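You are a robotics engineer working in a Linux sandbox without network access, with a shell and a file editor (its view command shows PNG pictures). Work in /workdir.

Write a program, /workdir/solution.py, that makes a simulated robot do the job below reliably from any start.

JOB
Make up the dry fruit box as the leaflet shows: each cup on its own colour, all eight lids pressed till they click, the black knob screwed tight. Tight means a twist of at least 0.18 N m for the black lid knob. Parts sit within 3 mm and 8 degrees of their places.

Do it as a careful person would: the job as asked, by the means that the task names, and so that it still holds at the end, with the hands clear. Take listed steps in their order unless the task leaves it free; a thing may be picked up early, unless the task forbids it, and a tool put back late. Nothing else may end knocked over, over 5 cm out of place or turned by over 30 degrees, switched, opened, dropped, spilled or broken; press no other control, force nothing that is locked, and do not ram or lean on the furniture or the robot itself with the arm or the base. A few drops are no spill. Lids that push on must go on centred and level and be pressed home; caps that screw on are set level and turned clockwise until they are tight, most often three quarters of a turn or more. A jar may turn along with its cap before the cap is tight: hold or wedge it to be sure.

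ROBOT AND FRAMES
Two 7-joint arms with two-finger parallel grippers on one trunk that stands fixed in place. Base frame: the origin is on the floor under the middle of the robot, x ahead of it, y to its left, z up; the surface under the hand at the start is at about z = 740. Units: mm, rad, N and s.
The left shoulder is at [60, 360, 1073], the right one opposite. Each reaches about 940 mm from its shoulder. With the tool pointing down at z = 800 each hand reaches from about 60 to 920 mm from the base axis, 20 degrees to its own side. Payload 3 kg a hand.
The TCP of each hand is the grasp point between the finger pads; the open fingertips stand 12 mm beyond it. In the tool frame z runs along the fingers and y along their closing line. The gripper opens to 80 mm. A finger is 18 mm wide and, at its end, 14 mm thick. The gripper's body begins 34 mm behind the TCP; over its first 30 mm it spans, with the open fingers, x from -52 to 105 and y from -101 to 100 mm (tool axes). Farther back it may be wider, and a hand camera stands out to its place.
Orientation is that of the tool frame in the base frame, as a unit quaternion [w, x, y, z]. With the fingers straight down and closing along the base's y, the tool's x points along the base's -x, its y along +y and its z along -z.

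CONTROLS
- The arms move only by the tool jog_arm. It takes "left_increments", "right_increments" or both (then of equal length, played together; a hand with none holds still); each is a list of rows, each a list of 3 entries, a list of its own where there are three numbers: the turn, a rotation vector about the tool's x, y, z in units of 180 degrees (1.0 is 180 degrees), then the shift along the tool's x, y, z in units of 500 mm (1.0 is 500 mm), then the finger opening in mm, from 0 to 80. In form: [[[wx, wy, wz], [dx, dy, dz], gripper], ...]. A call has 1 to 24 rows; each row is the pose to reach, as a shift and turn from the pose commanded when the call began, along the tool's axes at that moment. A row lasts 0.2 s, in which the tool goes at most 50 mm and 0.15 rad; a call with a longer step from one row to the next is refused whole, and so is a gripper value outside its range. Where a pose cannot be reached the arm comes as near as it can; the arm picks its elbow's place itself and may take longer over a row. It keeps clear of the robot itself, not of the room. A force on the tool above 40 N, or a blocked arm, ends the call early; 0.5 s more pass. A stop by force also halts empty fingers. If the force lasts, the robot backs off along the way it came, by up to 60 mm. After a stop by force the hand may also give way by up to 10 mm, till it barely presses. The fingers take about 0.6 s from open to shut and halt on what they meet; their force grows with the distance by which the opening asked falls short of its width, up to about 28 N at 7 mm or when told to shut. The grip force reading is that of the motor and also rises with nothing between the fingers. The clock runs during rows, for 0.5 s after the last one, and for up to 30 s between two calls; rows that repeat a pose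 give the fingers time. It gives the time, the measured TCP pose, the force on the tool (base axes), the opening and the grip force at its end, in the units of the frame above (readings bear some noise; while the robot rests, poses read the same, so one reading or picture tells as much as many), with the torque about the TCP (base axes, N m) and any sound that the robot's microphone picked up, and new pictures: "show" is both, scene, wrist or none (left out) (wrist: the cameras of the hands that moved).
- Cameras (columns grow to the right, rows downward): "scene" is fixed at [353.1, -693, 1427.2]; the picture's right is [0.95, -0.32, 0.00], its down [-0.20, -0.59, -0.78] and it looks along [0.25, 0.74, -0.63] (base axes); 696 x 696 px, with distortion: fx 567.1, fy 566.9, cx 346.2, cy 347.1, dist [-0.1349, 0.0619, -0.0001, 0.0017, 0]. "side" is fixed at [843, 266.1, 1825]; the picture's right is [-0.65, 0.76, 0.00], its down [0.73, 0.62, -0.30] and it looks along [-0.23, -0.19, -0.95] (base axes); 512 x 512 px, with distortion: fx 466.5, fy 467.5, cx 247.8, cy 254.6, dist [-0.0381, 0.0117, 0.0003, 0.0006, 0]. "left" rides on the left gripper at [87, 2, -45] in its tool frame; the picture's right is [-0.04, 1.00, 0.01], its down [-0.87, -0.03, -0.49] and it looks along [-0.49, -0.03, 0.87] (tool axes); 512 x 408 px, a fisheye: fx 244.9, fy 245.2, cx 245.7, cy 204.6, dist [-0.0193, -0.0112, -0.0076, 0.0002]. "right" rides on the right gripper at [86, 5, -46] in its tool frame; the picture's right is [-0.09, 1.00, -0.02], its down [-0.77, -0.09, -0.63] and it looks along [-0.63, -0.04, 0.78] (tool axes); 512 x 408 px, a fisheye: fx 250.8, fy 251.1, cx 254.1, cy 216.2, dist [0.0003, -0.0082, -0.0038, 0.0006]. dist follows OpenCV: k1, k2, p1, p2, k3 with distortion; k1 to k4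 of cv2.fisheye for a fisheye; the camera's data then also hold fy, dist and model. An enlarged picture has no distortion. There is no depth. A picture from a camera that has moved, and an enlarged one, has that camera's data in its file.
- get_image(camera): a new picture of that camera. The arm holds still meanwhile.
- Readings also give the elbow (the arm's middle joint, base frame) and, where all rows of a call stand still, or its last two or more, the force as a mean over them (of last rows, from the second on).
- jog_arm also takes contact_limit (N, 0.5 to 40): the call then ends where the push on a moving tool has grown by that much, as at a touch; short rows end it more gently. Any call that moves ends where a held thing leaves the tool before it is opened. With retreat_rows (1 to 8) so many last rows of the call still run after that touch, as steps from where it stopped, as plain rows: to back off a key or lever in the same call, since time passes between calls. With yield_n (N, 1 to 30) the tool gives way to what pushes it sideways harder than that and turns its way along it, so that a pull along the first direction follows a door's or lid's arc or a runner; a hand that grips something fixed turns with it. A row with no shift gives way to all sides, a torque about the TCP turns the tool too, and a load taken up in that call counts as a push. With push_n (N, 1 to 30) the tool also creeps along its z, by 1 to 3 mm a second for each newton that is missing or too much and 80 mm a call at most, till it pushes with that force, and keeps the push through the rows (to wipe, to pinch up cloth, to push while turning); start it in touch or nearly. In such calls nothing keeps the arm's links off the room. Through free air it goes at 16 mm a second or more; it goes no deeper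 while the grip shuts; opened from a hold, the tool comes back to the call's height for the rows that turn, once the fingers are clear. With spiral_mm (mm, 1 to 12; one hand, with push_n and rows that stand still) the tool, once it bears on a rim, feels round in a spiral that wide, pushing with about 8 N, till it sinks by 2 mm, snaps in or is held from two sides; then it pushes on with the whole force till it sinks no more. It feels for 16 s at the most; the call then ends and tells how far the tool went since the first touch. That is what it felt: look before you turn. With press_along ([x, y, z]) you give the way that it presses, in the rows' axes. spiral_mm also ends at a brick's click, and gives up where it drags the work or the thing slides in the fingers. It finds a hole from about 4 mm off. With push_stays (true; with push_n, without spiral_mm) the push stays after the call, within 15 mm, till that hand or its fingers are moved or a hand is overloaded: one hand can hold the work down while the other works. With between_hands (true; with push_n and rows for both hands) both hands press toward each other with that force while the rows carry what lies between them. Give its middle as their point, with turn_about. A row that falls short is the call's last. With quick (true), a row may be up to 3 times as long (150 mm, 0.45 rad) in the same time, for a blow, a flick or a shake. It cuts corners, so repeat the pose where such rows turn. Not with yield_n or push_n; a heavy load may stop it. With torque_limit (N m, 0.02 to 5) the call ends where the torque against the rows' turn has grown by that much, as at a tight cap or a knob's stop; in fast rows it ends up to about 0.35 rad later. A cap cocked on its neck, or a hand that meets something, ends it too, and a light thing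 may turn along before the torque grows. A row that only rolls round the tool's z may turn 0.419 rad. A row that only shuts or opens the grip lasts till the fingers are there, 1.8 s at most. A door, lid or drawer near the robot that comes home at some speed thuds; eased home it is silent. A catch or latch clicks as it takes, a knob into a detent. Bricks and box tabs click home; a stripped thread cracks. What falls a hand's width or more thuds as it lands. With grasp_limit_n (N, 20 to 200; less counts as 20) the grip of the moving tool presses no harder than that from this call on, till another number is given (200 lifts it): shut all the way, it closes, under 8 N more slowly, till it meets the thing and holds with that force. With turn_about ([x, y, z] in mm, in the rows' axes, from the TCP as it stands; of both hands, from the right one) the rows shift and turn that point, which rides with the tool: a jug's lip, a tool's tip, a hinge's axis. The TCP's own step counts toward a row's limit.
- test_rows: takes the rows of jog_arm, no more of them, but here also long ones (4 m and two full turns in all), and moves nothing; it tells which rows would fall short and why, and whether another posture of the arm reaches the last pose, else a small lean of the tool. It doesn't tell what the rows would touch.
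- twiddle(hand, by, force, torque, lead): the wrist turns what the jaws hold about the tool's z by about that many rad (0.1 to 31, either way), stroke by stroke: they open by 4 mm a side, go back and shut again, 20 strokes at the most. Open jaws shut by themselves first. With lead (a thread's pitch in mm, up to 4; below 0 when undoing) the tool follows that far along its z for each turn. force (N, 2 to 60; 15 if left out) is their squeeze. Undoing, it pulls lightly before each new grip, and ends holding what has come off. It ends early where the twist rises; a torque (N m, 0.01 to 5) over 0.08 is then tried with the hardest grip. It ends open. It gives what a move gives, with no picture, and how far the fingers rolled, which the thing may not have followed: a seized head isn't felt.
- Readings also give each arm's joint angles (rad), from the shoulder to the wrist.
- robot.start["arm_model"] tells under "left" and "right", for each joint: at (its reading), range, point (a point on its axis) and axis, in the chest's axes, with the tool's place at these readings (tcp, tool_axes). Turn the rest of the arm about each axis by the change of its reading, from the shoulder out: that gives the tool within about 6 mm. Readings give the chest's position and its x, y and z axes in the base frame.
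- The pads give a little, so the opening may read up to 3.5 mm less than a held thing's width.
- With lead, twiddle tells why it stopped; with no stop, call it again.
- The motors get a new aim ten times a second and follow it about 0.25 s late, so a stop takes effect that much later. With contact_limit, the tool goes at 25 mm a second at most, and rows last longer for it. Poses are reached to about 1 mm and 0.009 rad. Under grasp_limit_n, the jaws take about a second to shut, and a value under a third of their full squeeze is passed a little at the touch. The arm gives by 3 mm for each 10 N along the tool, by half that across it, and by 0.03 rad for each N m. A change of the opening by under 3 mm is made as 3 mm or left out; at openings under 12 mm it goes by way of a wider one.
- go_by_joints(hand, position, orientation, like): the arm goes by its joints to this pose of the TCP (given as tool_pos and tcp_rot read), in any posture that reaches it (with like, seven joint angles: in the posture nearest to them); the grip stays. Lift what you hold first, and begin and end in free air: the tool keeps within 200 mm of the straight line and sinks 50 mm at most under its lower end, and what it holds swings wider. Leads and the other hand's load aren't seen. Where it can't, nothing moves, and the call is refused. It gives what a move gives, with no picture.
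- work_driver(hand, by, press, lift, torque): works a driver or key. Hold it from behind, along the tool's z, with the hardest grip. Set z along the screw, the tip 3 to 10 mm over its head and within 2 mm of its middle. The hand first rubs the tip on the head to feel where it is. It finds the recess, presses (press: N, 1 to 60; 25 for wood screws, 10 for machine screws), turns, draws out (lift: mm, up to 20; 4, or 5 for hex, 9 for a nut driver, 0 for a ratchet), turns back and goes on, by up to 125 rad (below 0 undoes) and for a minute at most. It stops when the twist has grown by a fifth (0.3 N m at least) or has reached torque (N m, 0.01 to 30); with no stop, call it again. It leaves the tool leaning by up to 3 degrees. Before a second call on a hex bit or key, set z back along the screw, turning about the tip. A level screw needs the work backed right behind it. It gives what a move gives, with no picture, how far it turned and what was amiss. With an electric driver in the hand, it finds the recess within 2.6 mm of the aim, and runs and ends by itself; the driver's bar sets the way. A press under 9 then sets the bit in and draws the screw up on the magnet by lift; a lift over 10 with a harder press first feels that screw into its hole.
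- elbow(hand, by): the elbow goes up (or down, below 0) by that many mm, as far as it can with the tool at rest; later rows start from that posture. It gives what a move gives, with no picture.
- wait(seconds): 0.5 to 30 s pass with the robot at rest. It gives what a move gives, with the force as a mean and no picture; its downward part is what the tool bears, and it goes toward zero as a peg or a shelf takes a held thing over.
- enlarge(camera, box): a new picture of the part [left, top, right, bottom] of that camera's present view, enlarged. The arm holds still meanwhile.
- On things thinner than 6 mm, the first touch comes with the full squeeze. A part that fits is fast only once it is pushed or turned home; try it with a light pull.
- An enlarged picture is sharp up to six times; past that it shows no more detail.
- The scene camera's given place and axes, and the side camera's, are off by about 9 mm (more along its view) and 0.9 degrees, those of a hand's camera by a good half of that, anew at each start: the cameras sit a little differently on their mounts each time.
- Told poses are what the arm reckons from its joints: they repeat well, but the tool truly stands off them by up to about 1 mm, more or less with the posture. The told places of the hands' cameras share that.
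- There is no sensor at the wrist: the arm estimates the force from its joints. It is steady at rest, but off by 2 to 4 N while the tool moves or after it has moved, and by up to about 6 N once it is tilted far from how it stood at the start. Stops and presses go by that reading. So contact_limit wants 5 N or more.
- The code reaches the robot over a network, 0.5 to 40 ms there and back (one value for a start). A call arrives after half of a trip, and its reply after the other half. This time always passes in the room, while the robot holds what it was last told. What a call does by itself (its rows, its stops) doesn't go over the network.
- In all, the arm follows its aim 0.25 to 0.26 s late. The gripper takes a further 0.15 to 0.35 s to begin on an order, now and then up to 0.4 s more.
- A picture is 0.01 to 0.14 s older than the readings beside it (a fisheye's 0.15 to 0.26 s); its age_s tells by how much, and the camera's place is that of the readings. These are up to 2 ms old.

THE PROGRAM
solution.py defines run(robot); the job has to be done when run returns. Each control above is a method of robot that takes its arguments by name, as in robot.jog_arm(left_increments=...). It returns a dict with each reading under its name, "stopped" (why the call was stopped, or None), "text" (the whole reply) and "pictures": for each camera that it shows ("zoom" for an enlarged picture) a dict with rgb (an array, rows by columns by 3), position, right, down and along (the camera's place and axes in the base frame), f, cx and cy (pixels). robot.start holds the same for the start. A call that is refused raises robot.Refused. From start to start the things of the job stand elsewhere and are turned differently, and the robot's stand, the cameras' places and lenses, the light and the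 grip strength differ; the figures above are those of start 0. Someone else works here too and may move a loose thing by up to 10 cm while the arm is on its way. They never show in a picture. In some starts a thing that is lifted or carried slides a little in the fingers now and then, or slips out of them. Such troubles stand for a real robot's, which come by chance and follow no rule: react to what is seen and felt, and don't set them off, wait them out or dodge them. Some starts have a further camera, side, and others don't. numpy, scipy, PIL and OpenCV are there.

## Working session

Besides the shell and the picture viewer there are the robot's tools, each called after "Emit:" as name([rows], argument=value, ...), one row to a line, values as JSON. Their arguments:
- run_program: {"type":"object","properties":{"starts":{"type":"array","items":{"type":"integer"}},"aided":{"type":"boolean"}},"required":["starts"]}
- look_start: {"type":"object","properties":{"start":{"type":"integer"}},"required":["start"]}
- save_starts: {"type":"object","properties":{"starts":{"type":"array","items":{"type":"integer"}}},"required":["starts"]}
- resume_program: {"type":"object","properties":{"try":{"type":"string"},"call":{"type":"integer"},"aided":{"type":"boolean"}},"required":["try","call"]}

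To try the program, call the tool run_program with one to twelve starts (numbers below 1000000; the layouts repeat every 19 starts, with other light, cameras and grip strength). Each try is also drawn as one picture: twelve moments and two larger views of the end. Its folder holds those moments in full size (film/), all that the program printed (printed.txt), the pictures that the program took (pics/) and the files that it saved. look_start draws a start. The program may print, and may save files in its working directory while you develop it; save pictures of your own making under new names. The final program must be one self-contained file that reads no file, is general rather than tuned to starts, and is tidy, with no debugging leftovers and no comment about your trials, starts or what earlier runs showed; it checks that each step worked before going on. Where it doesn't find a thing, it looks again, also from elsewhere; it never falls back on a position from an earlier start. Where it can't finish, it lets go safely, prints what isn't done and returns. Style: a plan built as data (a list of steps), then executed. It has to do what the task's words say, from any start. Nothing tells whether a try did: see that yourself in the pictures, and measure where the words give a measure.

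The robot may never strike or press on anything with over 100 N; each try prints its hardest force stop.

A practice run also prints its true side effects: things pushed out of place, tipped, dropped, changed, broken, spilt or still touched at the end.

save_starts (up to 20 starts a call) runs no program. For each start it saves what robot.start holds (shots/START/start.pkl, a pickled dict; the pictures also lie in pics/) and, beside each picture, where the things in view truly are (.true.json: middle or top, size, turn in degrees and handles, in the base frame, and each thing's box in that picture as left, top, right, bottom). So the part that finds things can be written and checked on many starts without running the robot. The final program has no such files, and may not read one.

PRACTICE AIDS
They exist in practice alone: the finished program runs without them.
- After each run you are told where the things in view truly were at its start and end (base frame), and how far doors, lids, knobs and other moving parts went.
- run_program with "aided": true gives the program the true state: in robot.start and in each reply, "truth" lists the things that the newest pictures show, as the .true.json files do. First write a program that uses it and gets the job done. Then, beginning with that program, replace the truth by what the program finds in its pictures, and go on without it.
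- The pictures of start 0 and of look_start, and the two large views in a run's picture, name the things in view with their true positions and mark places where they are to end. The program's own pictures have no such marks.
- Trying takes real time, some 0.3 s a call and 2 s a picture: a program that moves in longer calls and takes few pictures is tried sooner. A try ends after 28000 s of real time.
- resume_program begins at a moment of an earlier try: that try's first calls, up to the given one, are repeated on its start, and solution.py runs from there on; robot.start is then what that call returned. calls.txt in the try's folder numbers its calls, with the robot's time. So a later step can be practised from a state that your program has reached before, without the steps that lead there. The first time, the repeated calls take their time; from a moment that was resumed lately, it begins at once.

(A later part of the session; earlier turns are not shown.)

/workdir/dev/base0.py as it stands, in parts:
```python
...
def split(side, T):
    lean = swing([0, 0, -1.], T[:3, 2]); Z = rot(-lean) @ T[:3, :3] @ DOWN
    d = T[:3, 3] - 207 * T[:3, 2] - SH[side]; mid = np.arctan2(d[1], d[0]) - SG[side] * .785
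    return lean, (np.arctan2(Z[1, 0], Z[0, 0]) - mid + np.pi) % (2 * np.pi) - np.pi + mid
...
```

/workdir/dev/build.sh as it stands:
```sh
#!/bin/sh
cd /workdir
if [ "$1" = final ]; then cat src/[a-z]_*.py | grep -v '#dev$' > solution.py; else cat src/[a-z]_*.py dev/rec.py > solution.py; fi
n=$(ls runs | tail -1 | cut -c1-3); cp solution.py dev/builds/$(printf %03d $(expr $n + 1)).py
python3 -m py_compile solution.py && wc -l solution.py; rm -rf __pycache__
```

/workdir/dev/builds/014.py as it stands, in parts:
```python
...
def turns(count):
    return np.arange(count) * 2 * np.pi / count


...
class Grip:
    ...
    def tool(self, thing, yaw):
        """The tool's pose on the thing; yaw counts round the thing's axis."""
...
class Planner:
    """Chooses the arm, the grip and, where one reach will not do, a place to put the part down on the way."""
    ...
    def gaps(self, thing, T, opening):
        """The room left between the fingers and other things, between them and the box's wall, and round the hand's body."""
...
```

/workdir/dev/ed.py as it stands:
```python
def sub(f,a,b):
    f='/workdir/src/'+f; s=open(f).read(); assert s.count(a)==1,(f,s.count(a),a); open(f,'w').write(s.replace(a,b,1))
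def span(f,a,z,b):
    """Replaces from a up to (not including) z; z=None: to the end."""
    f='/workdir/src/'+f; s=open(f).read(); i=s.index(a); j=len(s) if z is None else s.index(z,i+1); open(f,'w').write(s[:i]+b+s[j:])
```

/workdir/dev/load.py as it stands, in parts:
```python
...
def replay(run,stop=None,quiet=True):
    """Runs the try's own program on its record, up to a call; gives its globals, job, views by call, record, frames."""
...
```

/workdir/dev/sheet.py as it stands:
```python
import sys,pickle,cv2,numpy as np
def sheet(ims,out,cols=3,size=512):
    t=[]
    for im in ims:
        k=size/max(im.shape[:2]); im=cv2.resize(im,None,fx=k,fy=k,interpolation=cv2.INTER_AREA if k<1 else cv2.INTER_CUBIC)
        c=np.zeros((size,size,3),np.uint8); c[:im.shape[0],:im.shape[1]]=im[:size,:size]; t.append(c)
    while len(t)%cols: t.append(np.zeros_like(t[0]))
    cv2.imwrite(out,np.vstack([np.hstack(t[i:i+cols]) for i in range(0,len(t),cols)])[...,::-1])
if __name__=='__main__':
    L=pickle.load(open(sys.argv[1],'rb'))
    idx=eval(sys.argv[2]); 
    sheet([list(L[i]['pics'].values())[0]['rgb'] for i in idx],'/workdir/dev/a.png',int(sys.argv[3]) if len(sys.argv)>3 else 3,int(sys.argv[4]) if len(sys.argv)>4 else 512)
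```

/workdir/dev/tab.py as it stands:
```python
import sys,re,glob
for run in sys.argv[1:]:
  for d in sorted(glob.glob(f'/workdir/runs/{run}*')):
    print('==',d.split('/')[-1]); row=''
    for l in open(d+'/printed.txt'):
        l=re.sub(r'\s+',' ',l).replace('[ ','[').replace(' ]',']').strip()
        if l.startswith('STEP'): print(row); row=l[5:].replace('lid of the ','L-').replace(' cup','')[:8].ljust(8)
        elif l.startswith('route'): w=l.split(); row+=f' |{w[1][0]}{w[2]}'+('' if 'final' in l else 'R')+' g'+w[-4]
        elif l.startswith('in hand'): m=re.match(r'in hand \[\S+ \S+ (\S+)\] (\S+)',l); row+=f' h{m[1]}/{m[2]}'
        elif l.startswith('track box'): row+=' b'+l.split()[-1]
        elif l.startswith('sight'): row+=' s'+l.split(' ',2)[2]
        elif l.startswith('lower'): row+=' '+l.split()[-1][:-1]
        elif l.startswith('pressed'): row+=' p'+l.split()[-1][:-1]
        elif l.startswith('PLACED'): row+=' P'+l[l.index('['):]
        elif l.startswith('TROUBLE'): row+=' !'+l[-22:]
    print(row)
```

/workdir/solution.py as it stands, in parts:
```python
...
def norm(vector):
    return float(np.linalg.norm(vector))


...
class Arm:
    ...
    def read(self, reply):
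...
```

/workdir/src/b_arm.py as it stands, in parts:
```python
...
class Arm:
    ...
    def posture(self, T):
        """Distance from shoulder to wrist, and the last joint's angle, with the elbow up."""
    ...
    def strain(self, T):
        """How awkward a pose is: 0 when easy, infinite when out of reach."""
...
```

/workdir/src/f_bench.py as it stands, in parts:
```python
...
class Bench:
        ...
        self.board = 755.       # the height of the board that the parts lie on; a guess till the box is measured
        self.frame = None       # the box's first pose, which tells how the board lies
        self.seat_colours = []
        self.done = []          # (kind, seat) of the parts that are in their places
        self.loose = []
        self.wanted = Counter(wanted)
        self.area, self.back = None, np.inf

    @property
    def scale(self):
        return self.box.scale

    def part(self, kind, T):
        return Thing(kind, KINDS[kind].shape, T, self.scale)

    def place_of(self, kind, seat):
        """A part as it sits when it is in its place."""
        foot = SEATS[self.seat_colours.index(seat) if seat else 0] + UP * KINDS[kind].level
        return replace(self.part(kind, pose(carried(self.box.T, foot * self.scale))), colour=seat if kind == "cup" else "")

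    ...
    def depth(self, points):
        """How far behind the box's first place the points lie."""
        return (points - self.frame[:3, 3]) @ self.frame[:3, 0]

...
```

Emit:
run_program(starts=[0,2,5,17], aided=true)

```text
start 0: the program ran to its end; ended at 161 s after 77 calls; force stops 0; side effects: none; picture: runs/014_start0/film.png
truly, at the start (base frame, mm): red cashew cup middle [747.0, -101.0, 768.0], turned -142.0 degrees; blue almond cup middle [543.0, -135.0, 768.0], turned 18.0 degrees; yellow raisin cup middle [488.0, -215.0, 768.0], turned -65.0 degrees; purple pistachio cup middle [484.0, 114.0, 768.0], turned -119.0 degrees; orange cardamom cup middle [731.0, 239.0, 768.0], turned 94.0 degrees; green melon seed cup middle [643.0, -219.0, 768.0], turned -127.0 degrees; white date cup middle [650.0, -310.0, 763.0], turned 177.0 degrees; brass knob collar middle [458.0, -50.0, 753.0], turned -69.0 degrees; small clear cup lid middle [761.0, -271.0, 764.0], turned 148.0 degrees; small clear cup lid middle [638.0, 234.0, 764.0], turned -95.0 degrees; small clear cup lid middle [525.0, 516.0, 758.0], turned 6.0 degrees; small clear cup lid middle [541.0, 361.0, 764.0], turned -114.0 degrees; small clear cup lid middle [567.0, 266.0, 764.0], turned -35.0 degrees; small clear cup lid middle [522.0, 208.0, 764.0], turned 176.0 degrees; small clear cup lid middle [764.0, -183.0, 764.0], turned 38.0 degrees; large window lid middle [700.0, 402.0, 768.0], turned -73.0 degrees
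truly, at the end (base frame, mm): red cashew cup middle [747.0, -101.0, 768.0], turned -142.0 degrees; blue almond cup middle [543.0, -135.0, 768.0], turned 18.0 degrees; yellow raisin cup middle [488.0, -215.0, 768.0], turned -65.0 degrees; purple pistachio cup middle [484.0, 114.0, 768.0], turned -119.0 degrees; orange cardamom cup middle [731.0, 239.0, 768.0], turned 94.0 degrees; green melon seed cup middle [643.0, -219.0, 768.0], turned -127.0 degrees; white date cup middle [650.0, -310.0, 763.0], turned 177.0 degrees; brass knob collar middle [458.0, -50.0, 753.0], turned -69.0 degrees; small clear cup lid middle [761.0, -271.0, 764.0], turned 148.0 degrees; small clear cup lid middle [638.0, 234.0, 764.0], turned -95.0 degrees; small clear cup lid middle [525.0, 516.0, 758.0], turned 6.0 degrees; small clear cup lid middle [541.0, 361.0, 764.0], turned -114.0 degrees; small clear cup lid middle [567.0, 266.0, 764.0], turned -35.0 degrees; small clear cup lid middle [522.0, 208.0, 764.0], turned 176.0 degrees; small clear cup lid middle [764.0, -183.0, 764.0], turned 38.0 degrees; large window lid middle [700.0, 402.0, 768.0], turned -73.0 degrees

start 2: the program ran to its end; ended at 138 s after 69 calls; force stops 0; side effects: none; picture: runs/014_start2/film.png
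truly, at the start (base frame, mm): red cashew cup middle [584.0, -177.0, 775.0], turned 95.0 degrees; blue almond cup middle [787.0, -306.0, 775.0], turned -138.0 degrees; yellow raisin cup middle [578.0, -248.0, 775.0], turned -93.0 degrees; purple pistachio cup middle [668.0, -401.0, 775.0], turned -55.0 degrees; orange cardamom cup middle [702.0, -186.0, 775.0], turned -126.0 degrees; green melon seed cup middle [775.0, -187.0, 775.0], turned 51.0 degrees; white date cup middle [696.0, -256.0, 775.0], turned 66.0 degrees; brass knob collar middle [534.0, 121.0, 764.0], turned -159.0 degrees; small clear cup lid middle [807.0, 130.0, 770.0], turned -157.0 degrees; small clear cup lid middle [711.0, 124.0, 770.0], turned -20.0 degrees; small clear cup lid middle [570.0, 394.0, 766.0], turned -47.0 degrees; small clear cup lid middle [590.0, 233.0, 770.0], turned 9.0 degrees; small clear cup lid middle [588.0, 145.0, 770.0], turned 8.0 degrees; small clear cup lid middle [586.0, 41.0, 770.0], turned -26.0 degrees; small clear cup lid middle [526.0, -40.0, 769.0], turned -67.0 degrees; large window lid middle [757.0, 274.0, 775.0], turned -65.0 degrees
truly, at the end (base frame, mm): red cashew cup middle [584.0, -177.0, 775.0], turned 95.0 degrees; blue almond cup middle [787.0, -306.0, 775.0], turned -138.0 degrees; yellow raisin cup middle [578.0, -248.0, 775.0], turned -93.0 degrees; purple pistachio cup middle [668.0, -401.0, 775.0], turned -55.0 degrees; orange cardamom cup middle [702.0, -186.0, 775.0], turned -126.0 degrees; green melon seed cup middle [775.0, -187.0, 775.0], turned 51.0 degrees; white date cup middle [696.0, -256.0, 775.0], turned 66.0 degrees; brass knob collar middle [534.0, 121.0, 764.0], turned -159.0 degrees; small clear cup lid middle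 [807.0, 130.0, 770.0], turned -157.0 degrees; small clear cup lid middle [711.0, 124.0, 770.0], turned -20.0 degrees; small clear cup lid middle [570.0, 394.0, 766.0], turned -47.0 degrees; small clear cup lid middle [590.0, 233.0, 770.0], turned 9.0 degrees; small clear cup lid middle [588.0, 145.0, 770.0], turned 8.0 degrees; small clear cup lid middle [586.0, 41.0, 770.0], turned -26.0 degrees; small clear cup lid middle [526.0, -40.0, 769.0], turned -67.0 degrees; large window lid middle [757.0, 274.0, 775.0], turned -65.0 degrees

start 5: the program ran to its end; ended at 134 s after 66 calls; force stops 0; side effects: none; picture: runs/014_start5/film.png
truly, at the start (base frame, mm): red cashew cup middle [719.0, 301.0, 777.0], turned -160.0 degrees; blue almond cup middle [566.0, 127.0, 777.0], turned 4.0 degrees; yellow raisin cup middle [704.0, -198.0, 777.0], turned 56.0 degrees; purple pistachio cup middle [740.0, -116.0, 777.0], turned -36.0 degrees; orange cardamom cup middle [844.0, -235.0, 777.0], turned 107.0 degrees; green melon seed cup middle [622.0, 403.0, 777.0], turned -14.0 degrees; white date cup middle [732.0, -280.0, 765.0], turned 144.0 degrees; brass knob collar middle [553.0, -91.0, 767.0], turned -114.0 degrees; small clear cup lid middle [823.0, 253.0, 773.0], turned 81.0 degrees; small clear cup lid middle [620.0, 333.0, 773.0], turned -20.0 degrees; small clear cup lid middle [598.0, 479.0, 773.0], turned -112.0 degrees; small clear cup lid middle [743.0, -27.0, 773.0], turned 71.0 degrees; small clear cup lid middle [605.0, 13.0, 773.0], turned -17.0 degrees; small clear cup lid middle [605.0, 208.0, 773.0], turned -20.0 degrees; small clear cup lid middle [815.0, -54.0, 773.0], turned -132.0 degrees; large window lid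 middle [760.0, 431.0, 777.0], turned 43.0 degrees
truly, at the end (base frame, mm): red cashew cup middle [719.0, 301.0, 777.0], turned -160.0 degrees; blue almond cup middle [566.0, 127.0, 777.0], turned 4.0 degrees; yellow raisin cup middle [704.0, -198.0, 777.0], turned 56.0 degrees; purple pistachio cup middle [740.0, -116.0, 777.0], turned -36.0 degrees; orange cardamom cup middle [844.0, -235.0, 777.0], turned 107.0 degrees; green melon seed cup middle [622.0, 403.0, 777.0], turned -14.0 degrees; white date cup middle [732.0, -280.0, 765.0], turned 144.0 degrees; brass knob collar middle [553.0, -91.0, 767.0], turned -114.0 degrees; small clear cup lid middle [823.0, 253.0, 773.0], turned 81.0 degrees; small clear cup lid middle [620.0, 333.0, 773.0], turned -20.0 degrees; small clear cup lid middle [598.0, 479.0, 773.0], turned -112.0 degrees; small clear cup lid middle [743.0, -27.0, 773.0], turned 71.0 degrees; small clear cup lid middle [605.0, 13.0, 773.0], turned -17.0 degrees; small clear cup lid middle [605.0, 208.0, 773.0], turned -20.0 degrees; small clear cup lid middle [815.0, -54.0, 773.0], turned -132.0 degrees; large window lid middle [760.0, 431.0, 777.0], turned 43.0 degrees

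start 17: the program ran to its end; ended at 187 s after 86 calls; force stops 0; side effects: none; picture: runs/014_start17/film.png
truly, at the start (base frame, mm): red cashew cup middle [711.0, -537.0, 768.0], turned 10.0 degrees; blue almond cup middle [804.0, -363.0, 768.0], turned 165.0 degrees; yellow raisin cup middle [588.0, -248.0, 768.0], turned 16.0 degrees; purple pistachio cup middle [507.0, -377.0, 768.0], turned -35.0 degrees; orange cardamom cup middle [805.0, -439.0, 765.0], turned -5.0 degrees; green melon seed cup middle [659.0, -348.0, 768.0], turned -135.0 degrees; white date cup middle [594.0, -521.0, 768.0], turned 170.0 degrees; brass knob collar middle [576.0, -180.0, 757.0], turned 160.0 degrees; small clear cup lid middle [831.0, -4.0, 763.0], turned 137.0 degrees; small clear cup lid middle [755.0, 10.0, 763.0], turned -98.0 degrees; small clear cup lid middle [617.0, 256.0, 762.0], turned 81.0 degrees; small clear cup lid middle [644.0, 149.0, 763.0], turned 170.0 degrees; small clear cup lid middle [639.0, 57.0, 763.0], turned 10.0 degrees; small clear cup lid middle [625.0, -21.0, 763.0], turned 70.0 degrees; small clear cup lid middle [536.0, -97.0, 761.0], turned 170.0 degrees; large window lid middle [819.0, 156.0, 768.0], turned 14.0 degrees
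truly, at the end (base frame, mm): red cashew cup middle [711.0, -537.0, 768.0], turned 10.0 degrees; blue almond cup middle [804.0, -363.0, 768.0], turned 165.0 degrees; yellow raisin cup middle [588.0, -248.0, 768.0], turned 16.0 degrees; purple pistachio cup middle [507.0, -377.0, 768.0], turned -35.0 degrees; orange cardamom cup middle [805.0, -439.0, 765.0], turned -5.0 degrees; green melon seed cup middle [659.0, -348.0, 768.0], turned -135.0 degrees; white date cup middle [594.0, -521.0, 768.0], turned 170.0 degrees; brass knob collar middle [576.0, -180.0, 757.0], turned 160.0 degrees; small clear cup lid middle [831.0, -4.0, 763.0], turned 137.0 degrees; small clear cup lid middle [755.0, 10.0, 763.0], turned -98.0 degrees; small clear cup lid middle [617.0, 256.0, 762.0], turned 81.0 degrees; small clear cup lid middle [644.0, 149.0, 763.0], turned 170.0 degrees; small clear cup lid middle [639.0, 57.0, 763.0], turned 10.0 degrees; small clear cup lid middle [625.0, -21.0, 763.0], turned 70.0 degrees; small clear cup lid middle [536.0, -97.0, 761.0], turned 170.0 degrees; large window lid middle [819.0, 156.0, 768.0], turned 14.0 degrees
```

```bash
cd /workdir; for d in runs/014*; do echo == $d; grep -E "^(TROUBLE|Attrib|cpu|LACK|\[\(|trued)" $d/printed.txt | cut -c1-130; grep -E "^FOUND (knob|collar|cover)" $d/printed.txt; done
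cd dev; python3 - <<'EOF'
from ed import *
sub('f_bench.py','''    @property
    def fitted(self):''','''    def in_place(self, thing, seat):
        off = thing.foot - self.place_of(thing.kind, seat).foot
        return norm(off[:2]) < 4.5 and abs(off[2]) < 4 and thing.tilt < .1

    @property
    def fitted(self):''')
EOF
cat > lint.py <<'EOF'
import ast,sys,builtins,numpy as np,cv2,itertools,re,collections
from scipy.spatial.transform import Rotation
src=open('/workdir/solution.py').read().split('# ---- development shim')[0]; t=ast.parse(src)
defs=set(); used=set(); attrs=set()
for n in ast.walk(t):
    if isinstance(n,(ast.FunctionDef,ast.ClassDef)): defs.add(n.name)
    elif isinstance(n,ast.arg): defs.add(n.arg)
    elif isinstance(n,ast.alias): defs.add(n.asname or n.name)
    elif isinstance(n,ast.ExceptHandler) and n.name: defs.add(n.name)
    elif isinstance(n,ast.Name): (defs if isinstance(n.ctx,ast.Store) else used).add(n.id)
    elif isinstance(n,ast.Attribute): (defs if isinstance(n.ctx,ast.Store) else attrs).add(n.attr)
known=set().union(*[dir(m) for m in (np,np.linalg,np.ndarray,np.maximum,cv2,itertools,re,Rotation,list,dict,str,set,collections.Counter)])
print('undefined',used-defs-set(dir(builtins))); print('attrs',attrs-defs-known); print('unused',defs-used-attrs)
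EOF
./build.sh; python3 lint.py
```

```text
== runs/014_start0
[(array([673.4,  99.3, 753.3]), np.float64(0.9964), 0.9), (array([673.8,  99.1, 755. ]), np.float64(0.9914), 0.92)]
LACK Counter()
trued [485.6 112.5 753. ] 0.94 [1.7 0.6 5.6] [[485.3, 112.3, 753.8], [485.7, 112.3, 753.4], [485.4, 112.9, 753.3], [485.7, 112.8, 
trued [ 488.8 -215.5  754.5] 0.98 [ 1.   0.9 -3.5] [[488.7, -214.8, 755.6], [488.8, -215.6, 754.5], [488.8, -215.6, 754.6], [488.5
AttributeError: 'Bench' object has no attribute 'in_place'
cpu 24
FOUND cover  [704.  401.2 751.1] 0 0.91
FOUND knob  [ 480.7 -287.9  745.7] 0 0.91
FOUND collar  [462.5 -49.6 748.3] 27 0.9
== runs/014_start17
[(array([ 735.8, -136.5,  755.7]), np.float64(1.0679), 0.94), (array([ 737.3, -135.7,  756. ]), np.float64(1.0644), 0.96)]
LACK Counter()
trued [644.4 147.6 754.9] 0.86 [ 3.8 -0.6 -0.5] [[644.1, 148.6, 755.1], [644.3, 147.5, 754.9], [644.5, 147.4, 754.9], [644.4, 147.
trued [ 507.5 -376.8  754. ] 0.96 [-5.  -2.3 -0.1] [[507.5, -376.6, 754.8], [507.4, -376.8, 754.0], [507.6, -376.9, 753.8], [507.5
AttributeError: 'Bench' object has no attribute 'in_place'
cpu 30
FOUND cover  [821.8 155.8 752. ] 0 0.97
FOUND knob  [ 477.6 -479.8  747.6] 0 0.91
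FOUND collar  [ 576.4 -179.1  748.2] 0 0.85
== runs/014_start2
[(array([731.7, -23.1, 761.4]), np.float64(1.065), 0.96), (array([731.5, -22.7, 761.5]), np.float64(1.0645), 0.94)]
LACK Counter()
trued [589.7 233.7 760.2] 0.91 [-2.7  4.1 -0.4] [[590.0, 233.7, 761.4], [589.6, 233.6, 760.4], [589.6, 233.7, 760.2], [589.6, 233.
trued [ 578.4 -247.1  760.1] 1.0 [-0.9 -0.3  3.2] [[578.3, -246.9, 760.6], [578.5, -247.5, 759.7], [578.5, -247.1, 760.1], [578.4,
AttributeError: 'Bench' object has no attribute 'in_place'
cpu 17
FOUND cover  [758.  274.3 758.2] 0 0.94
FOUND knob  [ 552.8 -372.8  754.5] 0 0.91
FOUND collar  [533.2 122.2 754.5] 0 0.86
== runs/014_start5
[(array([751.3, 141.9, 764.4]), np.float64(0.9518), 0.91), (array([751.1, 143.6, 764.5]), np.float64(0.9465), 0.84)]
LACK Counter()
trued [566.5 126.  763. ] 0.95 [-1.   5.5  5.1] [[566.1, 125.9, 764.0], [566.3, 125.5, 763.0], [566.8, 125.8, 763.0], [566.6, 126.
trued [566.2 126.2 762.5] 0.97 [ 5.6 -0.7 -6.6] [[566.2, 126.5, 762.9], [566.4, 126.1, 762.3], [566.2, 125.9, 762.4], [566.1, 125.
AttributeError: 'Bench' object has no attribute 'in_place'
cpu 12
FOUND cover  [760.7 432.5 762.2] 0 0.97
FOUND knob  [ 571.9 -185.4  754.1] 0 0.98
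FOUND collar  [552.6 -89.1 755.8] 0 0.82
1521 solution.py
undefined set()
attrs {'enlarge', 'Refused', 'jog_arm', 'get_image'}
unused {'_', 'set_in', '__str__', 'slip_on', 'screw_on', 'click_on', 'run', '__init__'}
```

Emit:
run_program(starts=[0,2,5,17], aided=true)

```text
start 0: the program ran to its end; ended at 765 s after 393 calls; force stops 0; side effects: none; picture: runs/015_start0/film.png
truly, at the start (base frame, mm): red cashew cup middle [747.0, -101.0, 768.0], turned -142.0 degrees; blue almond cup middle [543.0, -135.0, 768.0], turned 18.0 degrees; yellow raisin cup middle [488.0, -215.0, 768.0], turned -65.0 degrees; purple pistachio cup middle [484.0, 114.0, 768.0], turned -119.0 degrees; orange cardamom cup middle [731.0, 239.0, 768.0], turned 94.0 degrees; green melon seed cup middle [643.0, -219.0, 768.0], turned -127.0 degrees; white date cup middle [650.0, -310.0, 763.0], turned 177.0 degrees; brass knob collar middle [458.0, -50.0, 753.0], turned -69.0 degrees; small clear cup lid middle [761.0, -271.0, 764.0], turned 148.0 degrees; small clear cup lid middle [638.0, 234.0, 764.0], turned -95.0 degrees; small clear cup lid middle [525.0, 516.0, 758.0], turned 6.0 degrees; small clear cup lid middle [541.0, 361.0, 764.0], turned -114.0 degrees; small clear cup lid middle [567.0, 266.0, 764.0], turned -35.0 degrees; small clear cup lid middle [522.0, 208.0, 764.0], turned 176.0 degrees; small clear cup lid middle [764.0, -183.0, 764.0], turned 38.0 degrees; large window lid middle [700.0, 402.0, 768.0], turned -73.0 degrees
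truly, at the end (base frame, mm): red cashew cup middle [674.0, 96.0, 772.0], turned -149.0 degrees; blue almond cup middle [735.0, 97.0, 772.0], turned 16.0 degrees; yellow raisin cup middle [705.0, 43.0, 772.0], turned -119.0 degrees; purple pistachio cup middle [643.0, 44.0, 772.0], turned -71.0 degrees; orange cardamom cup middle [612.0, 97.0, 772.0], turned 62.0 degrees; green melon seed cup middle [643.0, 150.0, 772.0], turned -3.0 degrees; white date cup middle [704.0, 149.0, 772.0], turned -20.0 degrees; brass knob collar middle [674.0, 97.0, 822.0], turned -68.0 degrees; small clear cup lid middle [704.0, 149.0, 795.0], turned -179.0 degrees; small clear cup lid middle [674.0, 96.0, 795.0], turned -36.0 degrees; small clear cup lid middle [643.0, 150.0, 795.0], turned 65.0 degrees; small clear cup lid middle [643.0, 44.0, 795.0], turned -81.0 degrees; small clear cup lid middle [705.0, 43.0, 795.0], turned -52.0 degrees; small clear cup lid middle [735.0, 97.0, 795.0], turned -178.0 degrees; small clear cup lid middle [612.0, 97.0, 795.0], turned 36.0 degrees; large window lid middle [674.0, 96.0, 819.0], turned -68.0 degrees

start 2: the program ran to its end; ended at 906 s after 418 calls; force stops 0; side effects: none; picture: runs/015_start2/film.png
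truly, at the start (base frame, mm): red cashew cup middle [584.0, -177.0, 775.0], turned 95.0 degrees; blue almond cup middle [787.0, -306.0, 775.0], turned -138.0 degrees; yellow raisin cup middle [578.0, -248.0, 775.0], turned -93.0 degrees; purple pistachio cup middle [668.0, -401.0, 775.0], turned -55.0 degrees; orange cardamom cup middle [702.0, -186.0, 775.0], turned -126.0 degrees; green melon seed cup middle [775.0, -187.0, 775.0], turned 51.0 degrees; white date cup middle [696.0, -256.0, 775.0], turned 66.0 degrees; brass knob collar middle [534.0, 121.0, 764.0], turned -159.0 degrees; small clear cup lid middle [807.0, 130.0, 770.0], turned -157.0 degrees; small clear cup lid middle [711.0, 124.0, 770.0], turned -20.0 degrees; small clear cup lid middle [570.0, 394.0, 766.0], turned -47.0 degrees; small clear cup lid middle [590.0, 233.0, 770.0], turned 9.0 degrees; small clear cup lid middle [588.0, 145.0, 770.0], turned 8.0 degrees; small clear cup lid middle [586.0, 41.0, 770.0], turned -26.0 degrees; small clear cup lid middle [526.0, -40.0, 769.0], turned -67.0 degrees; large window lid middle [757.0, 274.0, 775.0], turned -65.0 degrees
truly, at the end (base frame, mm): red cashew cup middle [736.0, -22.0, 780.0], turned 48.0 degrees; blue almond cup middle [802.0, -23.0, 780.0], turned -119.0 degrees; yellow raisin cup middle [770.0, -80.0, 780.0], turned 21.0 degrees; purple pistachio cup middle [704.0, -80.0, 780.0], turned -15.0 degrees; orange cardamom cup middle [671.0, -24.0, 780.0], turned 173.0 degrees; green melon seed cup middle [704.0, 34.0, 780.0], turned 93.0 degrees; white date cup middle [769.0, 34.0, 780.0], turned 130.0 degrees; brass knob collar middle [736.0, -23.0, 833.0], turned -154.0 degrees; small clear cup lid middle [770.0,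 -80.0, 804.0], turned -115.0 degrees; small clear cup lid middle [736.0, -22.0, 804.0], turned 46.0 degrees; small clear cup lid middle [704.0, 34.0, 804.0], turned 28.0 degrees; small clear cup lid middle [769.0, 34.0, 804.0], turned 25.0 degrees; small clear cup lid middle [671.0, -24.0, 804.0], turned 13.0 degrees; small clear cup lid middle [802.0, -23.0, 804.0], turned -18.0 degrees; small clear cup lid middle [704.0, -80.0, 804.0], turned -50.0 degrees; large window lid middle [736.0, -23.0, 830.0], turned -61.0 degrees

start 5: the program ran to its end; ended at 855 s after 438 calls; force stops 0; side effects: none; picture: runs/015_start5/film.png
truly, at the start (base frame, mm): red cashew cup middle [719.0, 301.0, 777.0], turned -160.0 degrees; blue almond cup middle [566.0, 127.0, 777.0], turned 4.0 degrees; yellow raisin cup middle [704.0, -198.0, 777.0], turned 56.0 degrees; purple pistachio cup middle [740.0, -116.0, 777.0], turned -36.0 degrees; orange cardamom cup middle [844.0, -235.0, 777.0], turned 107.0 degrees; green melon seed cup middle [622.0, 403.0, 777.0], turned -14.0 degrees; white date cup middle [732.0, -280.0, 765.0], turned 144.0 degrees; brass knob collar middle [553.0, -91.0, 767.0], turned -114.0 degrees; small clear cup lid middle [823.0, 253.0, 773.0], turned 81.0 degrees; small clear cup lid middle [620.0, 333.0, 773.0], turned -20.0 degrees; small clear cup lid middle [598.0, 479.0, 773.0], turned -112.0 degrees; small clear cup lid middle [743.0, -27.0, 773.0], turned 71.0 degrees; small clear cup lid middle [605.0, 13.0, 773.0], turned -17.0 degrees; small clear cup lid middle [605.0, 208.0, 773.0], turned -20.0 degrees; small clear cup lid middle [815.0, -54.0, 773.0], turned -132.0 degrees; large window lid middle [760.0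, 431.0, 777.0], turned 43.0 degrees
truly, at the end (base frame, mm): red cashew cup middle [759.0, 142.0, 781.0], turned -158.0 degrees; blue almond cup middle [818.0, 140.0, 781.0], turned -5.0 degrees; yellow raisin cup middle [787.0, 91.0, 781.0], turned -15.0 degrees; purple pistachio cup middle [729.0, 93.0, 781.0], turned -156.0 degrees; orange cardamom cup middle [701.0, 144.0, 781.0], turned 67.0 degrees; green melon seed cup middle [732.0, 193.0, 781.0], turned -73.0 degrees; white date cup middle [791.0, 191.0, 781.0], turned 39.0 degrees; brass knob collar middle [759.0, 142.0, 828.0], turned -119.0 degrees; small clear cup lid middle [759.0, 142.0, 803.0], turned -159.0 degrees; small clear cup lid middle [791.0, 191.0, 803.0], turned 2.0 degrees; small clear cup lid middle [732.0, 193.0, 803.0], turned -138.0 degrees; small clear cup lid middle [787.0, 91.0, 803.0], turned -2.0 degrees; small clear cup lid middle [729.0, 93.0, 803.0], turned 16.0 degrees; small clear cup lid middle [818.0, 140.0, 803.0], turned -28.0 degrees; small clear cup lid middle [701.0, 144.0, 803.0], turned -135.0 degrees; large window lid middle [759.0, 142.0, 826.0], turned 43.0 degrees

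start 17: the program ran to its end; ended at 533 s after 316 calls; force stops 0; side effects: none; picture: runs/015_start17/film.png
truly, at the start (base frame, mm): red cashew cup middle [711.0, -537.0, 768.0], turned 10.0 degrees; blue almond cup middle [804.0, -363.0, 768.0], turned 165.0 degrees; yellow raisin cup middle [588.0, -248.0, 768.0], turned 16.0 degrees; purple pistachio cup middle [507.0, -377.0, 768.0], turned -35.0 degrees; orange cardamom cup middle [805.0, -439.0, 765.0], turned -5.0 degrees; green melon seed cup middle [659.0, -348.0, 768.0], turned -135.0 degrees; white date cup middle [594.0, -521.0, 768.0], turned 170.0 degrees; brass knob collar middle [576.0, -180.0, 757.0], turned 160.0 degrees; small clear cup lid middle [831.0, -4.0, 763.0], turned 137.0 degrees; small clear cup lid middle [755.0, 10.0, 763.0], turned -98.0 degrees; small clear cup lid middle [617.0, 256.0, 762.0], turned 81.0 degrees; small clear cup lid middle [644.0, 149.0, 763.0], turned 170.0 degrees; small clear cup lid middle [639.0, 57.0, 763.0], turned 10.0 degrees; small clear cup lid middle [625.0, -21.0, 763.0], turned 70.0 degrees; small clear cup lid middle [536.0, -97.0, 761.0], turned 170.0 degrees; large window lid middle [819.0, 156.0, 768.0], turned 14.0 degrees
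truly, at the end (base frame, mm): red cashew cup middle [737.0, -135.0, 772.0], turned 15.0 degrees; blue almond cup middle [802.0, -149.0, 772.0], turned -161.0 degrees; yellow raisin cup middle [758.0, -197.0, 772.0], turned 120.0 degrees; purple pistachio cup middle [694.0, -183.0, 772.0], turned -4.0 degrees; orange cardamom cup middle [674.0, -121.0, 772.0], turned 167.0 degrees; green melon seed cup middle [718.0, -72.0, 772.0], turned -25.0 degrees; white date cup middle [783.0, -86.0, 772.0], turned -122.0 degrees; brass knob collar middle [576.0, -180.0, 757.0], turned 160.0 degrees; small clear cup lid middle [831.0, -4.0, 763.0], turned 137.0 degrees; small clear cup lid middle [737.0, -135.0, 797.0], turned -16.0 degrees; small clear cup lid middle [783.0, -86.0, 797.0], turned -113.0 degrees; small clear cup lid middle [674.0, -121.0, 797.0], turned 170.0 degrees; small clear cup lid middle [694.0, -183.0, 797.0], turned 16.0 degrees; small clear cup lid middle [802.0, -149.0, 797.0], turned 86.0 degrees; small clear cup lid middle [758.0, -197.0, 797.0], turned 138.0 degrees; large window lid middle [819.0, 156.0, 768.0], turned 14.0 degrees
```

```bash
cd /workdir; python3 dev/tab.py 015 | sed 's/ free / f/'; grep -E "^(twists|knob:|cpu|Trace|Stopped)" runs/015*/printed.txt | cut -c10-150
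```

```text
== 015_start0

red      |r0.2 g38.9 h0.3/0.93 b0.93 14.3 -0.1 P[-0.2 0.3 0.3] 0.88 f0 0 0.88
L-red    |l0.1 g10.7 h-1.1/0.89 b0.92 s[-0.3 0.1 0.2] 0.85 12.5 0.6 p-2.3 P[0.4 -0.2 -0.] 0.97 f0 0 0.97
blue     |l0.0 g5.3 h-0.7/0.93 b0.96 15.6 -1.1 P[0.2 0.1 -0.2] 0.93 f0 0 0.92
yellow   |l1.7 g2.8 h-0.2/0.86 b0.95 14.4 -0.4 P[-0.7 0.7 0.] 0.8 f0 0 0.81
L-blue   |l0.0 g10.7 h-1.2/0.9 b0.97 s[-0.1 0.5 0.4] 0.87 11.3 0.2 p-2.3 P[0.3 -0.3 -0.2] 0.97 f0 0 0.96
L-yellow |l0.0 g6.4 h-0.6/0.9 b0.9 s[-0.3 0.2 0.3] 0.79 12.2 0.7 p-2.9 P[0.5 -0. 0.] 0.96 f0 0 0.96
purple   |l2.7 g2.3 h-0.8/0.93 b0.76 14.6 7.1 -0.8 P[-0.6 -0.2 0.2] 0.75 f0 0 0.76
orange   |l1.6 g2.8 h-1./0.95 b0.92 15.3 -0.5 P[-2. -2. 0.4] 0.65 f0 1 0.66
L-purple |l0.0 g6.4 h-0.9/0.92 b0.83 s[-0.7 -0. 0.7] 0.64 12.5 0.7 p-3.2 P[0.6 -0.6 -0.3] 0.83 f1 0 0.86
L-orange |r0.0 g6.1 h-0.5/0.92 b0.91 s[-0.3 0.6 0.8] 0.46 11.8 1.3 p-2. P[0.1 0.2 0.6] 0.81 f0 1 0.81
white    |r4.6 g2.3 h-2.3/0.79 b0.89 15.8 -0.8 P[-1. -1.7 0.6] 0.78 f0 1 0.78
green    |r5.5 g-1.2 h-0.9/0.82 b0.89 14.9 7.3 0.6 P[-0.3 -0.7 0.9] 0.81 f0 1 0.81
L-white  |r0.9 g7.6 h-0.8/0.88 b0.93 s[-0.9 -0.6 0.7] 0.79 12.4 0.5 p-2.7 P[-0.4 -0.1 -0.] 0.87 f0 0 0.86
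L-green  |l0.3 g6.4 h-0.7/0.9 b0.81 s[-1. 1.1 0.8] 0.55 11.9 1.2 p-2.1 P[-0.4 -0. 0.3] 0.79 f1 1 0.79
window l |l0.0 g31.3 h0.4/0.95 b0.75 12.4 3.1 2.9 p0.2 P[0.7 -0. 0.8] 0.94 f0 1 0.93
collar   |l0.6 g9.2 h0.1/0.86 b0.97 s[-0.3 0.3 -0.8] 0.67 25.3 -0.3 P[0. 0.2 -0.2] 0.94 f0 0 0.94
knob     |r0.0 g23.2 h0.6/0.98 b0.98 s[-0.1 0. -0.9] 0.88 6.8 6.8 P[1.2 -0.6 -1.] 0.95 f0 -2 0.98
== 015_start17

red      |r0.6 g41.3 h-0.8/0.93 b0.95 14.9 6.6 5.9 P[-1.4 -0. 0.1] 0.87 f0 0 0.87
L-red    |l2.4 g11.4 h-1.6/0.89 b0.93 s[0.9 -0.8 4.1] 0.93 12. -1.3 p-9. P[-0.8 0. -2.6] 0.86 f0 -3 0.86
blue     |r0.8 g5.1 h-0.9/0.92 b0.94 15.3 6. -0.5 P[-0.2 -0.6 -0.2] 0.9 f0 0 0.89
yellow   |r1.6 g3.8 h-1.2/0.96 b0.84 14.8 7.5 -0.2 P[-0.1 -0. 0.4] 0.69 f0 1 0.69
L-blue   |r0.1 g11.4 h-1.3/0.85 b0.91 s[-0.5 -0.2 -0.3] 0.81 12.3 0.2 p-1.2 P[0.3 1. -0.3] 1.0 f0 0 1.0
L-yellow ! no hand can get at it |r0.2 g6.2 h-1.2/0.89 b0.93 s[0. 1.5 0.9] 0.81 12.4 0.2 p-2. P[0.7 -0.3 -0.2] 0.95 f0 0 0.94
purple   |r2.1 g2.0 h-0.9/0.94 b0.94 15.4 7.2 6.5 P[-0. -0.1 0.] 0.65 f0 0 0.65
orange   |r3.2 g5.5 h-0.4/0.93 b0.88 14.5 -0.9 P[0.1 0.1 0.1] 0.83 f0 0 0.82
L-purple |r0.0 g4.8 h-1.3/0.84 b0.85 s[-0.2 0.2 1.2] 0.71 12.1 -0. p-1.3 P[0.3 -0.1 -0.2] 0.91 f0 0 0.91
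L-orange |r0.1 g9.5 h-1./0.9 b0.86 s[-2.2 -0.1 0.7] 0.51 11.6 1.5 p-1.9 P[-0.6 0.2 0.5] 0.73 f0 1 0.73
white    |r2.2 g2.0 h-2.5/0.8 b0.9 14.7 6.6 6.2 P[-0.6 -1.1 0.7] 0.83 f0 1 0.82
green    |r4.7 g-0.2 h-0.9/0.89 b0.86 14.5 7.3 -0.3 P[0.1 0. 0.7] 0.81 f0 1 0.8
L-white  |l2.0 g4.8 h-0.5/0.91 b0.74 s[0.2 -0.7 1.3] 0.88 11.9 -0.1 p-3. P[0.6 -0.2 -0.5] 0.88 f0 -1 0.88
L-green  ! no hand can get at it ! no hand can get at it ! no hand can get at it ! no hand can get at it ! no hand can get at it ! no hand can get at it
== 015_start2

red      |r0.7 g41.4 h-0.9/0.94 b0.95 14.4 0.2 P[-0.9 0.7 -0.] 0.85 f0 0 0.86
L-red    |l0.2 g11.5 h-0.7/0.91 b0.89 s[-0.8 0.3 -0.1] 0.88 11.9 0.5 p-1. P[0.6 -0.2 0.1] 0.97 f0 0 0.97
blue     |r2.9 g3.1 h-1.2/0.9 b0.96 15.5 6.9 6.3 P[-1.4 0.2 -0.3] 0.86 f0 0 0.86
yellow   |r1.7 g3.9 h-0.8/0.97 b0.88 15. -0.7 P[0.5 -1. 0.3] 0.72 f0 0 0.72
L-blue   |r0.5 g11.5 h-1.2/0.89 b0.93 s[-1.4 -0.3 0.7] 0.82 11.8 0.4 p-1.4 P[0.3 0.2 -0.2] 0.96 f0 0 0.96
L-yellow |l1.7 g9.1 h-0.5/0.91 b0.94 s[-0.6 0.1 0.1] 0.81 11.7 0.6 p-0.9 P[0.9 -0.2 -0.4] 0.92 f0 0 0.91
purple   |r2.1 g2.0 h-0.5/0.96 b0.93 15.1 -0.8 P[0.1 0.3 0.] 0.66 f0 0 0.69
orange   |r1.5 g3.9 h-1./0.95 b0.88 14.9 7.5 7.5 P[-1.3 -0.2 0.5] 0.72 f0 1 0.72
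L-purple |l0.7 g4.4 !no longer where it was |r0.2 g6.0 h-0.7/0.83 b0.8 s[-1.1 0.9 0.6] 0.71 12.2 0.4 p-0.9 P[0.7 -0.2 -0.2] 0.97 f0 0 0.96
L-orange |l0.0 g8.0 h-0.6/0.87 b0.85 s[-1.3 -1. 0.9] 0.52 11.8 1.2 p-0.2 P[-0.1 -1. 0.8] 0.84 f0 1 0.85
white    |r4.5 g1.3 h-1.7/0.82 b0.8 14.9 -0.6 P[-0.7 -1.9 0.] 0.81 f0 0 0.81
green    |r4.8 g-0.3 h-1./0.9 b0.87 15. 8.5 0.2 P[-0.5 0.2 1.1] 0.75 f0 1 0.78
L-white  |l0.1 g6.0 h-0.5/0.83 b0.95 s[-1.1 -0.9 1.5] 0.8 11.8 0.4 p-1. P[0.5 -0.2 -0.1] 0.88 f0 0 0.88
L-green  |l0.3 g6.0 h-0.5/0.86 b0.87 s[-0.9 1. 1.4] 0.61 11.5 0.1 p-1.3 P[0.9 -0.8 -0.2] 0.92 f0 0 0.92
window l |l0.1 g33.5 h0.2/0.93 b0.7 11.8 3. 2.9 p1.2 P[0.3 -0.2 1.2] 0.85 f0 1 0.86
collar   |r0.0 g9.9 h0.6/0.9 b0.96 s[0.3 0. -1.7] 0.81 24.9 12.4 0.5 P[0.1 0.5 0.1] 0.91 f0 0 0.91
knob     |r0.0 g24.9 h0.6/0.94 b0.97 s[0.2 0.6 -1.3] 0.92 13. 6.1 6.1 P[2.5 1.2 -1.2] 0.9 f0 -2 0.98
== 015_start5

red      |l0.0 g38.1 h-0.6/0.89 b0.93 15. -0.4 P[-0.9 -0.2 0.3] 0.86 f0 0 0.86
L-red    |l0.4 g10.3 h-0.1/0.89 b0.87 s[-0.8 -0.3 0.7] 0.83 11.9 1. p-0.8 P[0.9 0.2 0.1] 0.97 f0 0 0.97
blue     |l0.2 g5.6 h-0.4/0.9 b0.93 14.9 -0.5 P[-0.2 -0.1 0.2] 0.86 f0 0 0.85
yellow   |r5.0R g22.3 h-0.3/0.96 5.8 0.6 0.5 |l2.0 g3.1 h-7.4/0.81 b0.96 15.3 -0.3 P[-0.5 0.5 0.1] 0.74 f0 0 0.74
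L-blue   |l0.1 g10.3 h-0.4/0.78 b0.92 s[0.1 0.2 0.4] 0.87 12.9 0.7 p-1.8 P[-0. 0.2 -0.1] 0.93 f0 0 0.93
L-yellow |l0.9 g6.9 h-0.7/0.83 b0.9 s[-0.6 0.5 0.5] 0.72 11. 0.8 p-2.5 P[0.9 0.4 -0.] 0.95 f0 0 0.95
purple   |l4.1 g2.5 h-0.5/0.93 b0.9 14.6 0.7 P[-0.1 -0.1 0.9] 0.71 f0 1 0.72
orange   |r5.3R g42.1 h-1.1/0.91 6. 2.6 2.7 |l1.9 g3.1 h-0.7/0.93 b0.82 15. 7.4 0.6 P[-1.3 -0.3 0.8] 0.67 f2 2 0.75
L-purple |l0.0 g5.7 h-0.4/0.87 b0.87 s[-0.5 -0.2 1.] 0.57 12.1 0.6 p-2.1 P[0.4 -0.1 -0.1] 0.85 f0 0 0.84
L-orange |r1.6 g6.5 h-0.3/0.89 b0.94 s[1.1 -0.3 1.] 0.76 11. 0.6 p-5. P[-0.9 -0.1 -0.1] 0.84 f1 0 0.85
white    |r5.8R g69.2 h-1.3/0.79 6.3 1.5 1.5 |l2.8 g2.5 h-1.4/0.88 b0.81 15.1 -0.2 P[2.5 1.1 0.9] 0.77 f0 1 0.76
green    |l5.8 g-1.7 h-0.8/0.84 b0.78 15.5 0.5 P[0.9 -0.1 -0.5] 0.57 f2 -3 0.55
L-white  |l0.0 g5.7 h-0.3/0.82 b0.88 s[0.1 -0.6 1.] 0.81 11.9 0.7 p-2.5 P[0.9 -0.4 -0.1] 0.9 f0 0 0.9
L-green  |l0.0 g5.7 h-0.4/0.86 b0.87 s[-0.3 0.6 0.8] 0.5 11.6 1.7 1.6 p-0.5 P[0.2 -0.4 0.7] 0.83 f0 1 0.84
window l |l0.0 g29.9 h1.1/0.96 b0.75 11.5 3.2 3.1 p0.2 P[0.8 -0.2 0.9] 0.93 f0 1 0.94
collar   |l0.0 g8.8 |l0.0 g8.8 h0.8/0.7 b0.98 s[0.3 0.2 -1.2] 0.74 25.3 0.5 P[-0.3 -0.3 0.] 0.94 f0 0 0.94
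knob     |l0.0 g22.2 |l0.0 g22.2 h1.1/0.93 b0.98 s[-0.2 -0.2 -0.9] 0.91 12.9 4. 4. P[1.2 -0.2 -1.4] 0.95 f1 -2 0.96
start0/printed.txt:twists 0.11 [0.22 0.37 0.45 0.5 ]
start0/printed.txt:knob: twist 0.38 N m
start0/printed.txt:cpu 50
start17/printed.txt:Stopped: lid of the green cup failed 6 times. Not done: lid of the green cup, window lid, collar, knob.
start17/printed.txt:cpu 36
start2/printed.txt:twists -0.06 [0.19 0.25 0.55 0.48]
start2/printed.txt:knob: twist 0.37 N m
start2/printed.txt:cpu 60
start5/printed.txt:twists 0.03 [0.01 0.07 0.35 0.18 0.4  0.4 ]
start5/printed.txt:knob: twist 0.33 N m
start5/printed.txt:cpu 43
```

```bash
cd /workdir; grep -h "fingers rolled" runs/015*/printed.txt | sed 's/{.*}//' | cut -c1-150; cat > dev/t1.py <<'EOF'
from load import *
g,job,V,rec,fr=replay('015_start17',312); globals().update(g)
b=job.bench; t=[t for t in b.loose if t.kind=='lid'][0]; print(t.foot,t.tilt,b.back,b.depth(t.foot))
P=Planner(b,t); t.snags=()
for a in b.arms:
    print(a.side,a.upper,a.fore,a.drop,a.crank)
    for p in (0,.25,.42,.6,.8,-.25,-.42,-.6,-.8):
        o=[]
        for y in turns(24):
            T=Grip(p,0,0).tool(t,y); o.append((a.upper+a.fore-a.posture(T)[0],y,a.posture(T)[1],a.strain(T),P.gaps(t,T,23)))
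        print(p,*[np.round(x,2) for x in max(o,key=lambda x:x[0])])
EOF
cd dev; python3 t1.py
```

```text
  #373 686.8 r [673.8, 96.3, 854.7] F [-0.5, 1.0, 1.8] Tz 0.06 w 50.4 0.0  ['fingers rolled: 12.741', 'strokes: 5']
  #374 742.7 r [674.4, 95.7, 853.1] F [1.0, 0.7, 1.6] Tz 0.11 w 49.7 0.0  ['fingers rolled: 9.023', 'strokes: 5', 'stopped: the twist at the wrist ros
  #398 791.7 r [734.9, -22.9, 872.2] F [0.5, -1.6, -0.8] Tz 0.04 w 53.9 0.0  ['fingers rolled: 7.487', 'strokes: 8']
  #399 863.5 r [736.5, -22.3, 871.2] F [0.2, -1.0, -0.5] Tz -0.07 w 53.9 0.0  ['fingers rolled: 11.519', 'strokes: 9']
  #400 886.2 r [736.2, -22.5, 870.8] F [0.8, 0.1, 0.0] Tz 0.14 w 53.9 0.0  ['fingers rolled: 0.209', 'strokes: 2', 'stopped: the twist at the wrist ro
  #417 793.2 l [759.2, 140.9, 858.7] F [-0.4, 0.9, -0.4] Tz 0.04 w 48.1 0.1  ['fingers rolled: 16.232', 'strokes: 7']
  #418 833.4 l [759.2, 140.1, 858.2] F [-3.2, 0.8, 1.2] Tz -0.02 w 48.1 0.1  ['fingers rolled: 3.822', 'strokes: 4', 'stopped: the twist at the wrist 
[830.06  -5.27 755.42] 0.0 180.55881175655878 62.73444941425457
left 326.5743713153253 392.7797729007949 207.02777 87.93716220896714
0 -49.98 0.0 0.44 inf [27.26 19.17 -9.43]
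0.25 -4.54 2.62 -3.24 inf [ 27.17  16.73 -13.81]
0.42 19.48 2.62 -3.27 1.44 [ 27.83  16.7  -18.2 ]
0.6 36.96 2.62 -3.36 inf [ 26.87  16.76 -23.93]
0.8 45.84 2.62 -3.21 0.4 [ 27.54  16.72 -32.89]
-0.25 -4.54 5.76 -0.1 inf [ 27.17  16.73 -13.81]
-0.42 19.48 5.76 -0.13 0.96 [ 27.83  16.7  -18.2 ]
-0.6 36.96 5.76 -0.22 0.1 [ 26.87  16.76 -23.93]
-0.8 45.84 5.76 -0.06 0 [ 27.54  16.72 -32.89]
right 326.6024035429011 392.73356108181025 207.06673999999998 87.94895337236143
0 -45.54 0.0 0.43 inf [27.26 19.17 -9.43]
0.25 -0.17 3.67 -3.25 inf [26.64 24.66 -3.11]
0.42 23.79 3.67 -3.3 1.17 [28.14 19.79 -8.47]
0.6 41.13 3.67 -3.39 inf [ 23.36  15.36 -18.11]
0.8 50.13 3.67 -3.24 0.44 [ 19.17  11.47 -33.28]
-0.25 -0.17 0.52 -0.11 inf [ 26.64  24.66 -33.41]
-0.42 23.79 0.52 -0.15 0.67 [ 28.14  19.79 -47.47]
-0.6 41.13 0.52 -0.25 0.02 [ 23.36  15.36 -45.6 ]
-0.8 50.13 0.52 -0.1 0 [ 19.17  11.47 -40.76]
```

```bash
cd /workdir/dev; cat g8.py; python3 - <<'EOF'
import json,glob,numpy as np
for s in (0,19,38,3,22,41):
    T={}
    for f in glob.glob(f'/workdir/shots/{s}/pics/*.true.json'):
        for t in json.load(open(f))['things']:
            if 'centre' in t: T[(t['name'][:5],tuple(map(int,t['centre'])))]=t
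    print(s,sorted(T)[:7])
EOF
```

```text
from load import *
src(globals())
import time,io,contextlib
for run in ('007_start5','007_start3'):
    rec,A,V=tagged(run,globals()); job=Job(Fake(rec)); job.arms=list(A.values()); b=job.bench; b.arms=job.arms
    it=iter(V); b.look_down=lambda *a,**k: next(it)
    for a in A.values():
        a.move=lambda *x,**k: None; a.look=lambda *x,**k: next(it)
    t0=time.time()
    with contextlib.redirect_stdout(io.StringIO()):
        b.find_box()
        try: b.survey()
        except StopIteration: pass
    b.mark_out(); print(run,b.lacking(),time.time()-t0,b.back)
    for step in PLAN:
        try: t=job.choose(step)
        except BaseException as e: print(step,'none'); continue
        t0=time.time(); goal=b.place_of(step.kind,step.seat); route=Planner(b,t).route(goal)
        if route.arm:
            G=np.linalg.inv(route.put.T)@route.put.thing.T
            print(step,t.foot.round(),round(np.degrees(t.tilt)),round(t.match,2), route.arm.side, round(route.cost, 1), 'final' if route.put.thing is goal else route.put.thing.foot.round(), 'gaps', round(route.take.gap, 1), round(route.put.gap, 1),'pitch',G[0,2].round(2),'x',carried(G,[0,0,28*b.scale])[0].round(1),route.grip.short,round(time.time()-t0,1))
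        else: print(step,'no route')
        b.loose.remove(t); b.done.append((step.kind,step.seat)); b.wanted-=Counter([step.part])
0 [('blue ', (543, -135, 768)), ('brass', (458, -50, 753)), ('green', (643, -219, 768)), ('large', (700, 402, 768)), ('orang', (731, 239, 768)), ('purpl', (484, 114, 768)), ('red c', (747, -101, 768))]
19 [('blue ', (543, -135, 768)), ('brass', (458, -50, 753)), ('green', (643, -219, 768)), ('large', (700, 402, 768)), ('orang', (731, 239, 768)), ('purpl', (484, 114, 768)), ('red c', (747, -101, 768))]
38 [('blue ', (543, -135, 768)), ('brass', (458, -50, 753)), ('green', (643, -219, 768)), ('large', (700, 402, 768)), ('orang', (731, 239, 768)), ('purpl', (484, 114, 768)), ('red c', (747, -101, 768))]
3 [('blue ', (372, 467, 762)), ('brass', (434, -314, 746)), ('green', (417, 43, 762)), ('large', (546, 423, 761)), ('orang', (582, -145, 762)), ('purpl', (440, -146, 762)), ('red c', (717, -178, 762))]
22 [('blue ', (371, 467, 762)), ('brass', (434, -314, 746)), ('green', (417, 43, 762)), ('large', (546, 423, 761)), ('orang', (582, -145, 762)), ('purpl', (440, -146, 762)), ('red c', (717, -178, 762))]
41 [('blue ', (372, 467, 762)), ('brass', (434, -314, 746)), ('green', (417, 43, 762)), ('large', (546, 423, 761)), ('orang', (582, -145, 762)), ('purpl', (440, -146, 762)), ('red c', (717, -178, 762))]
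```

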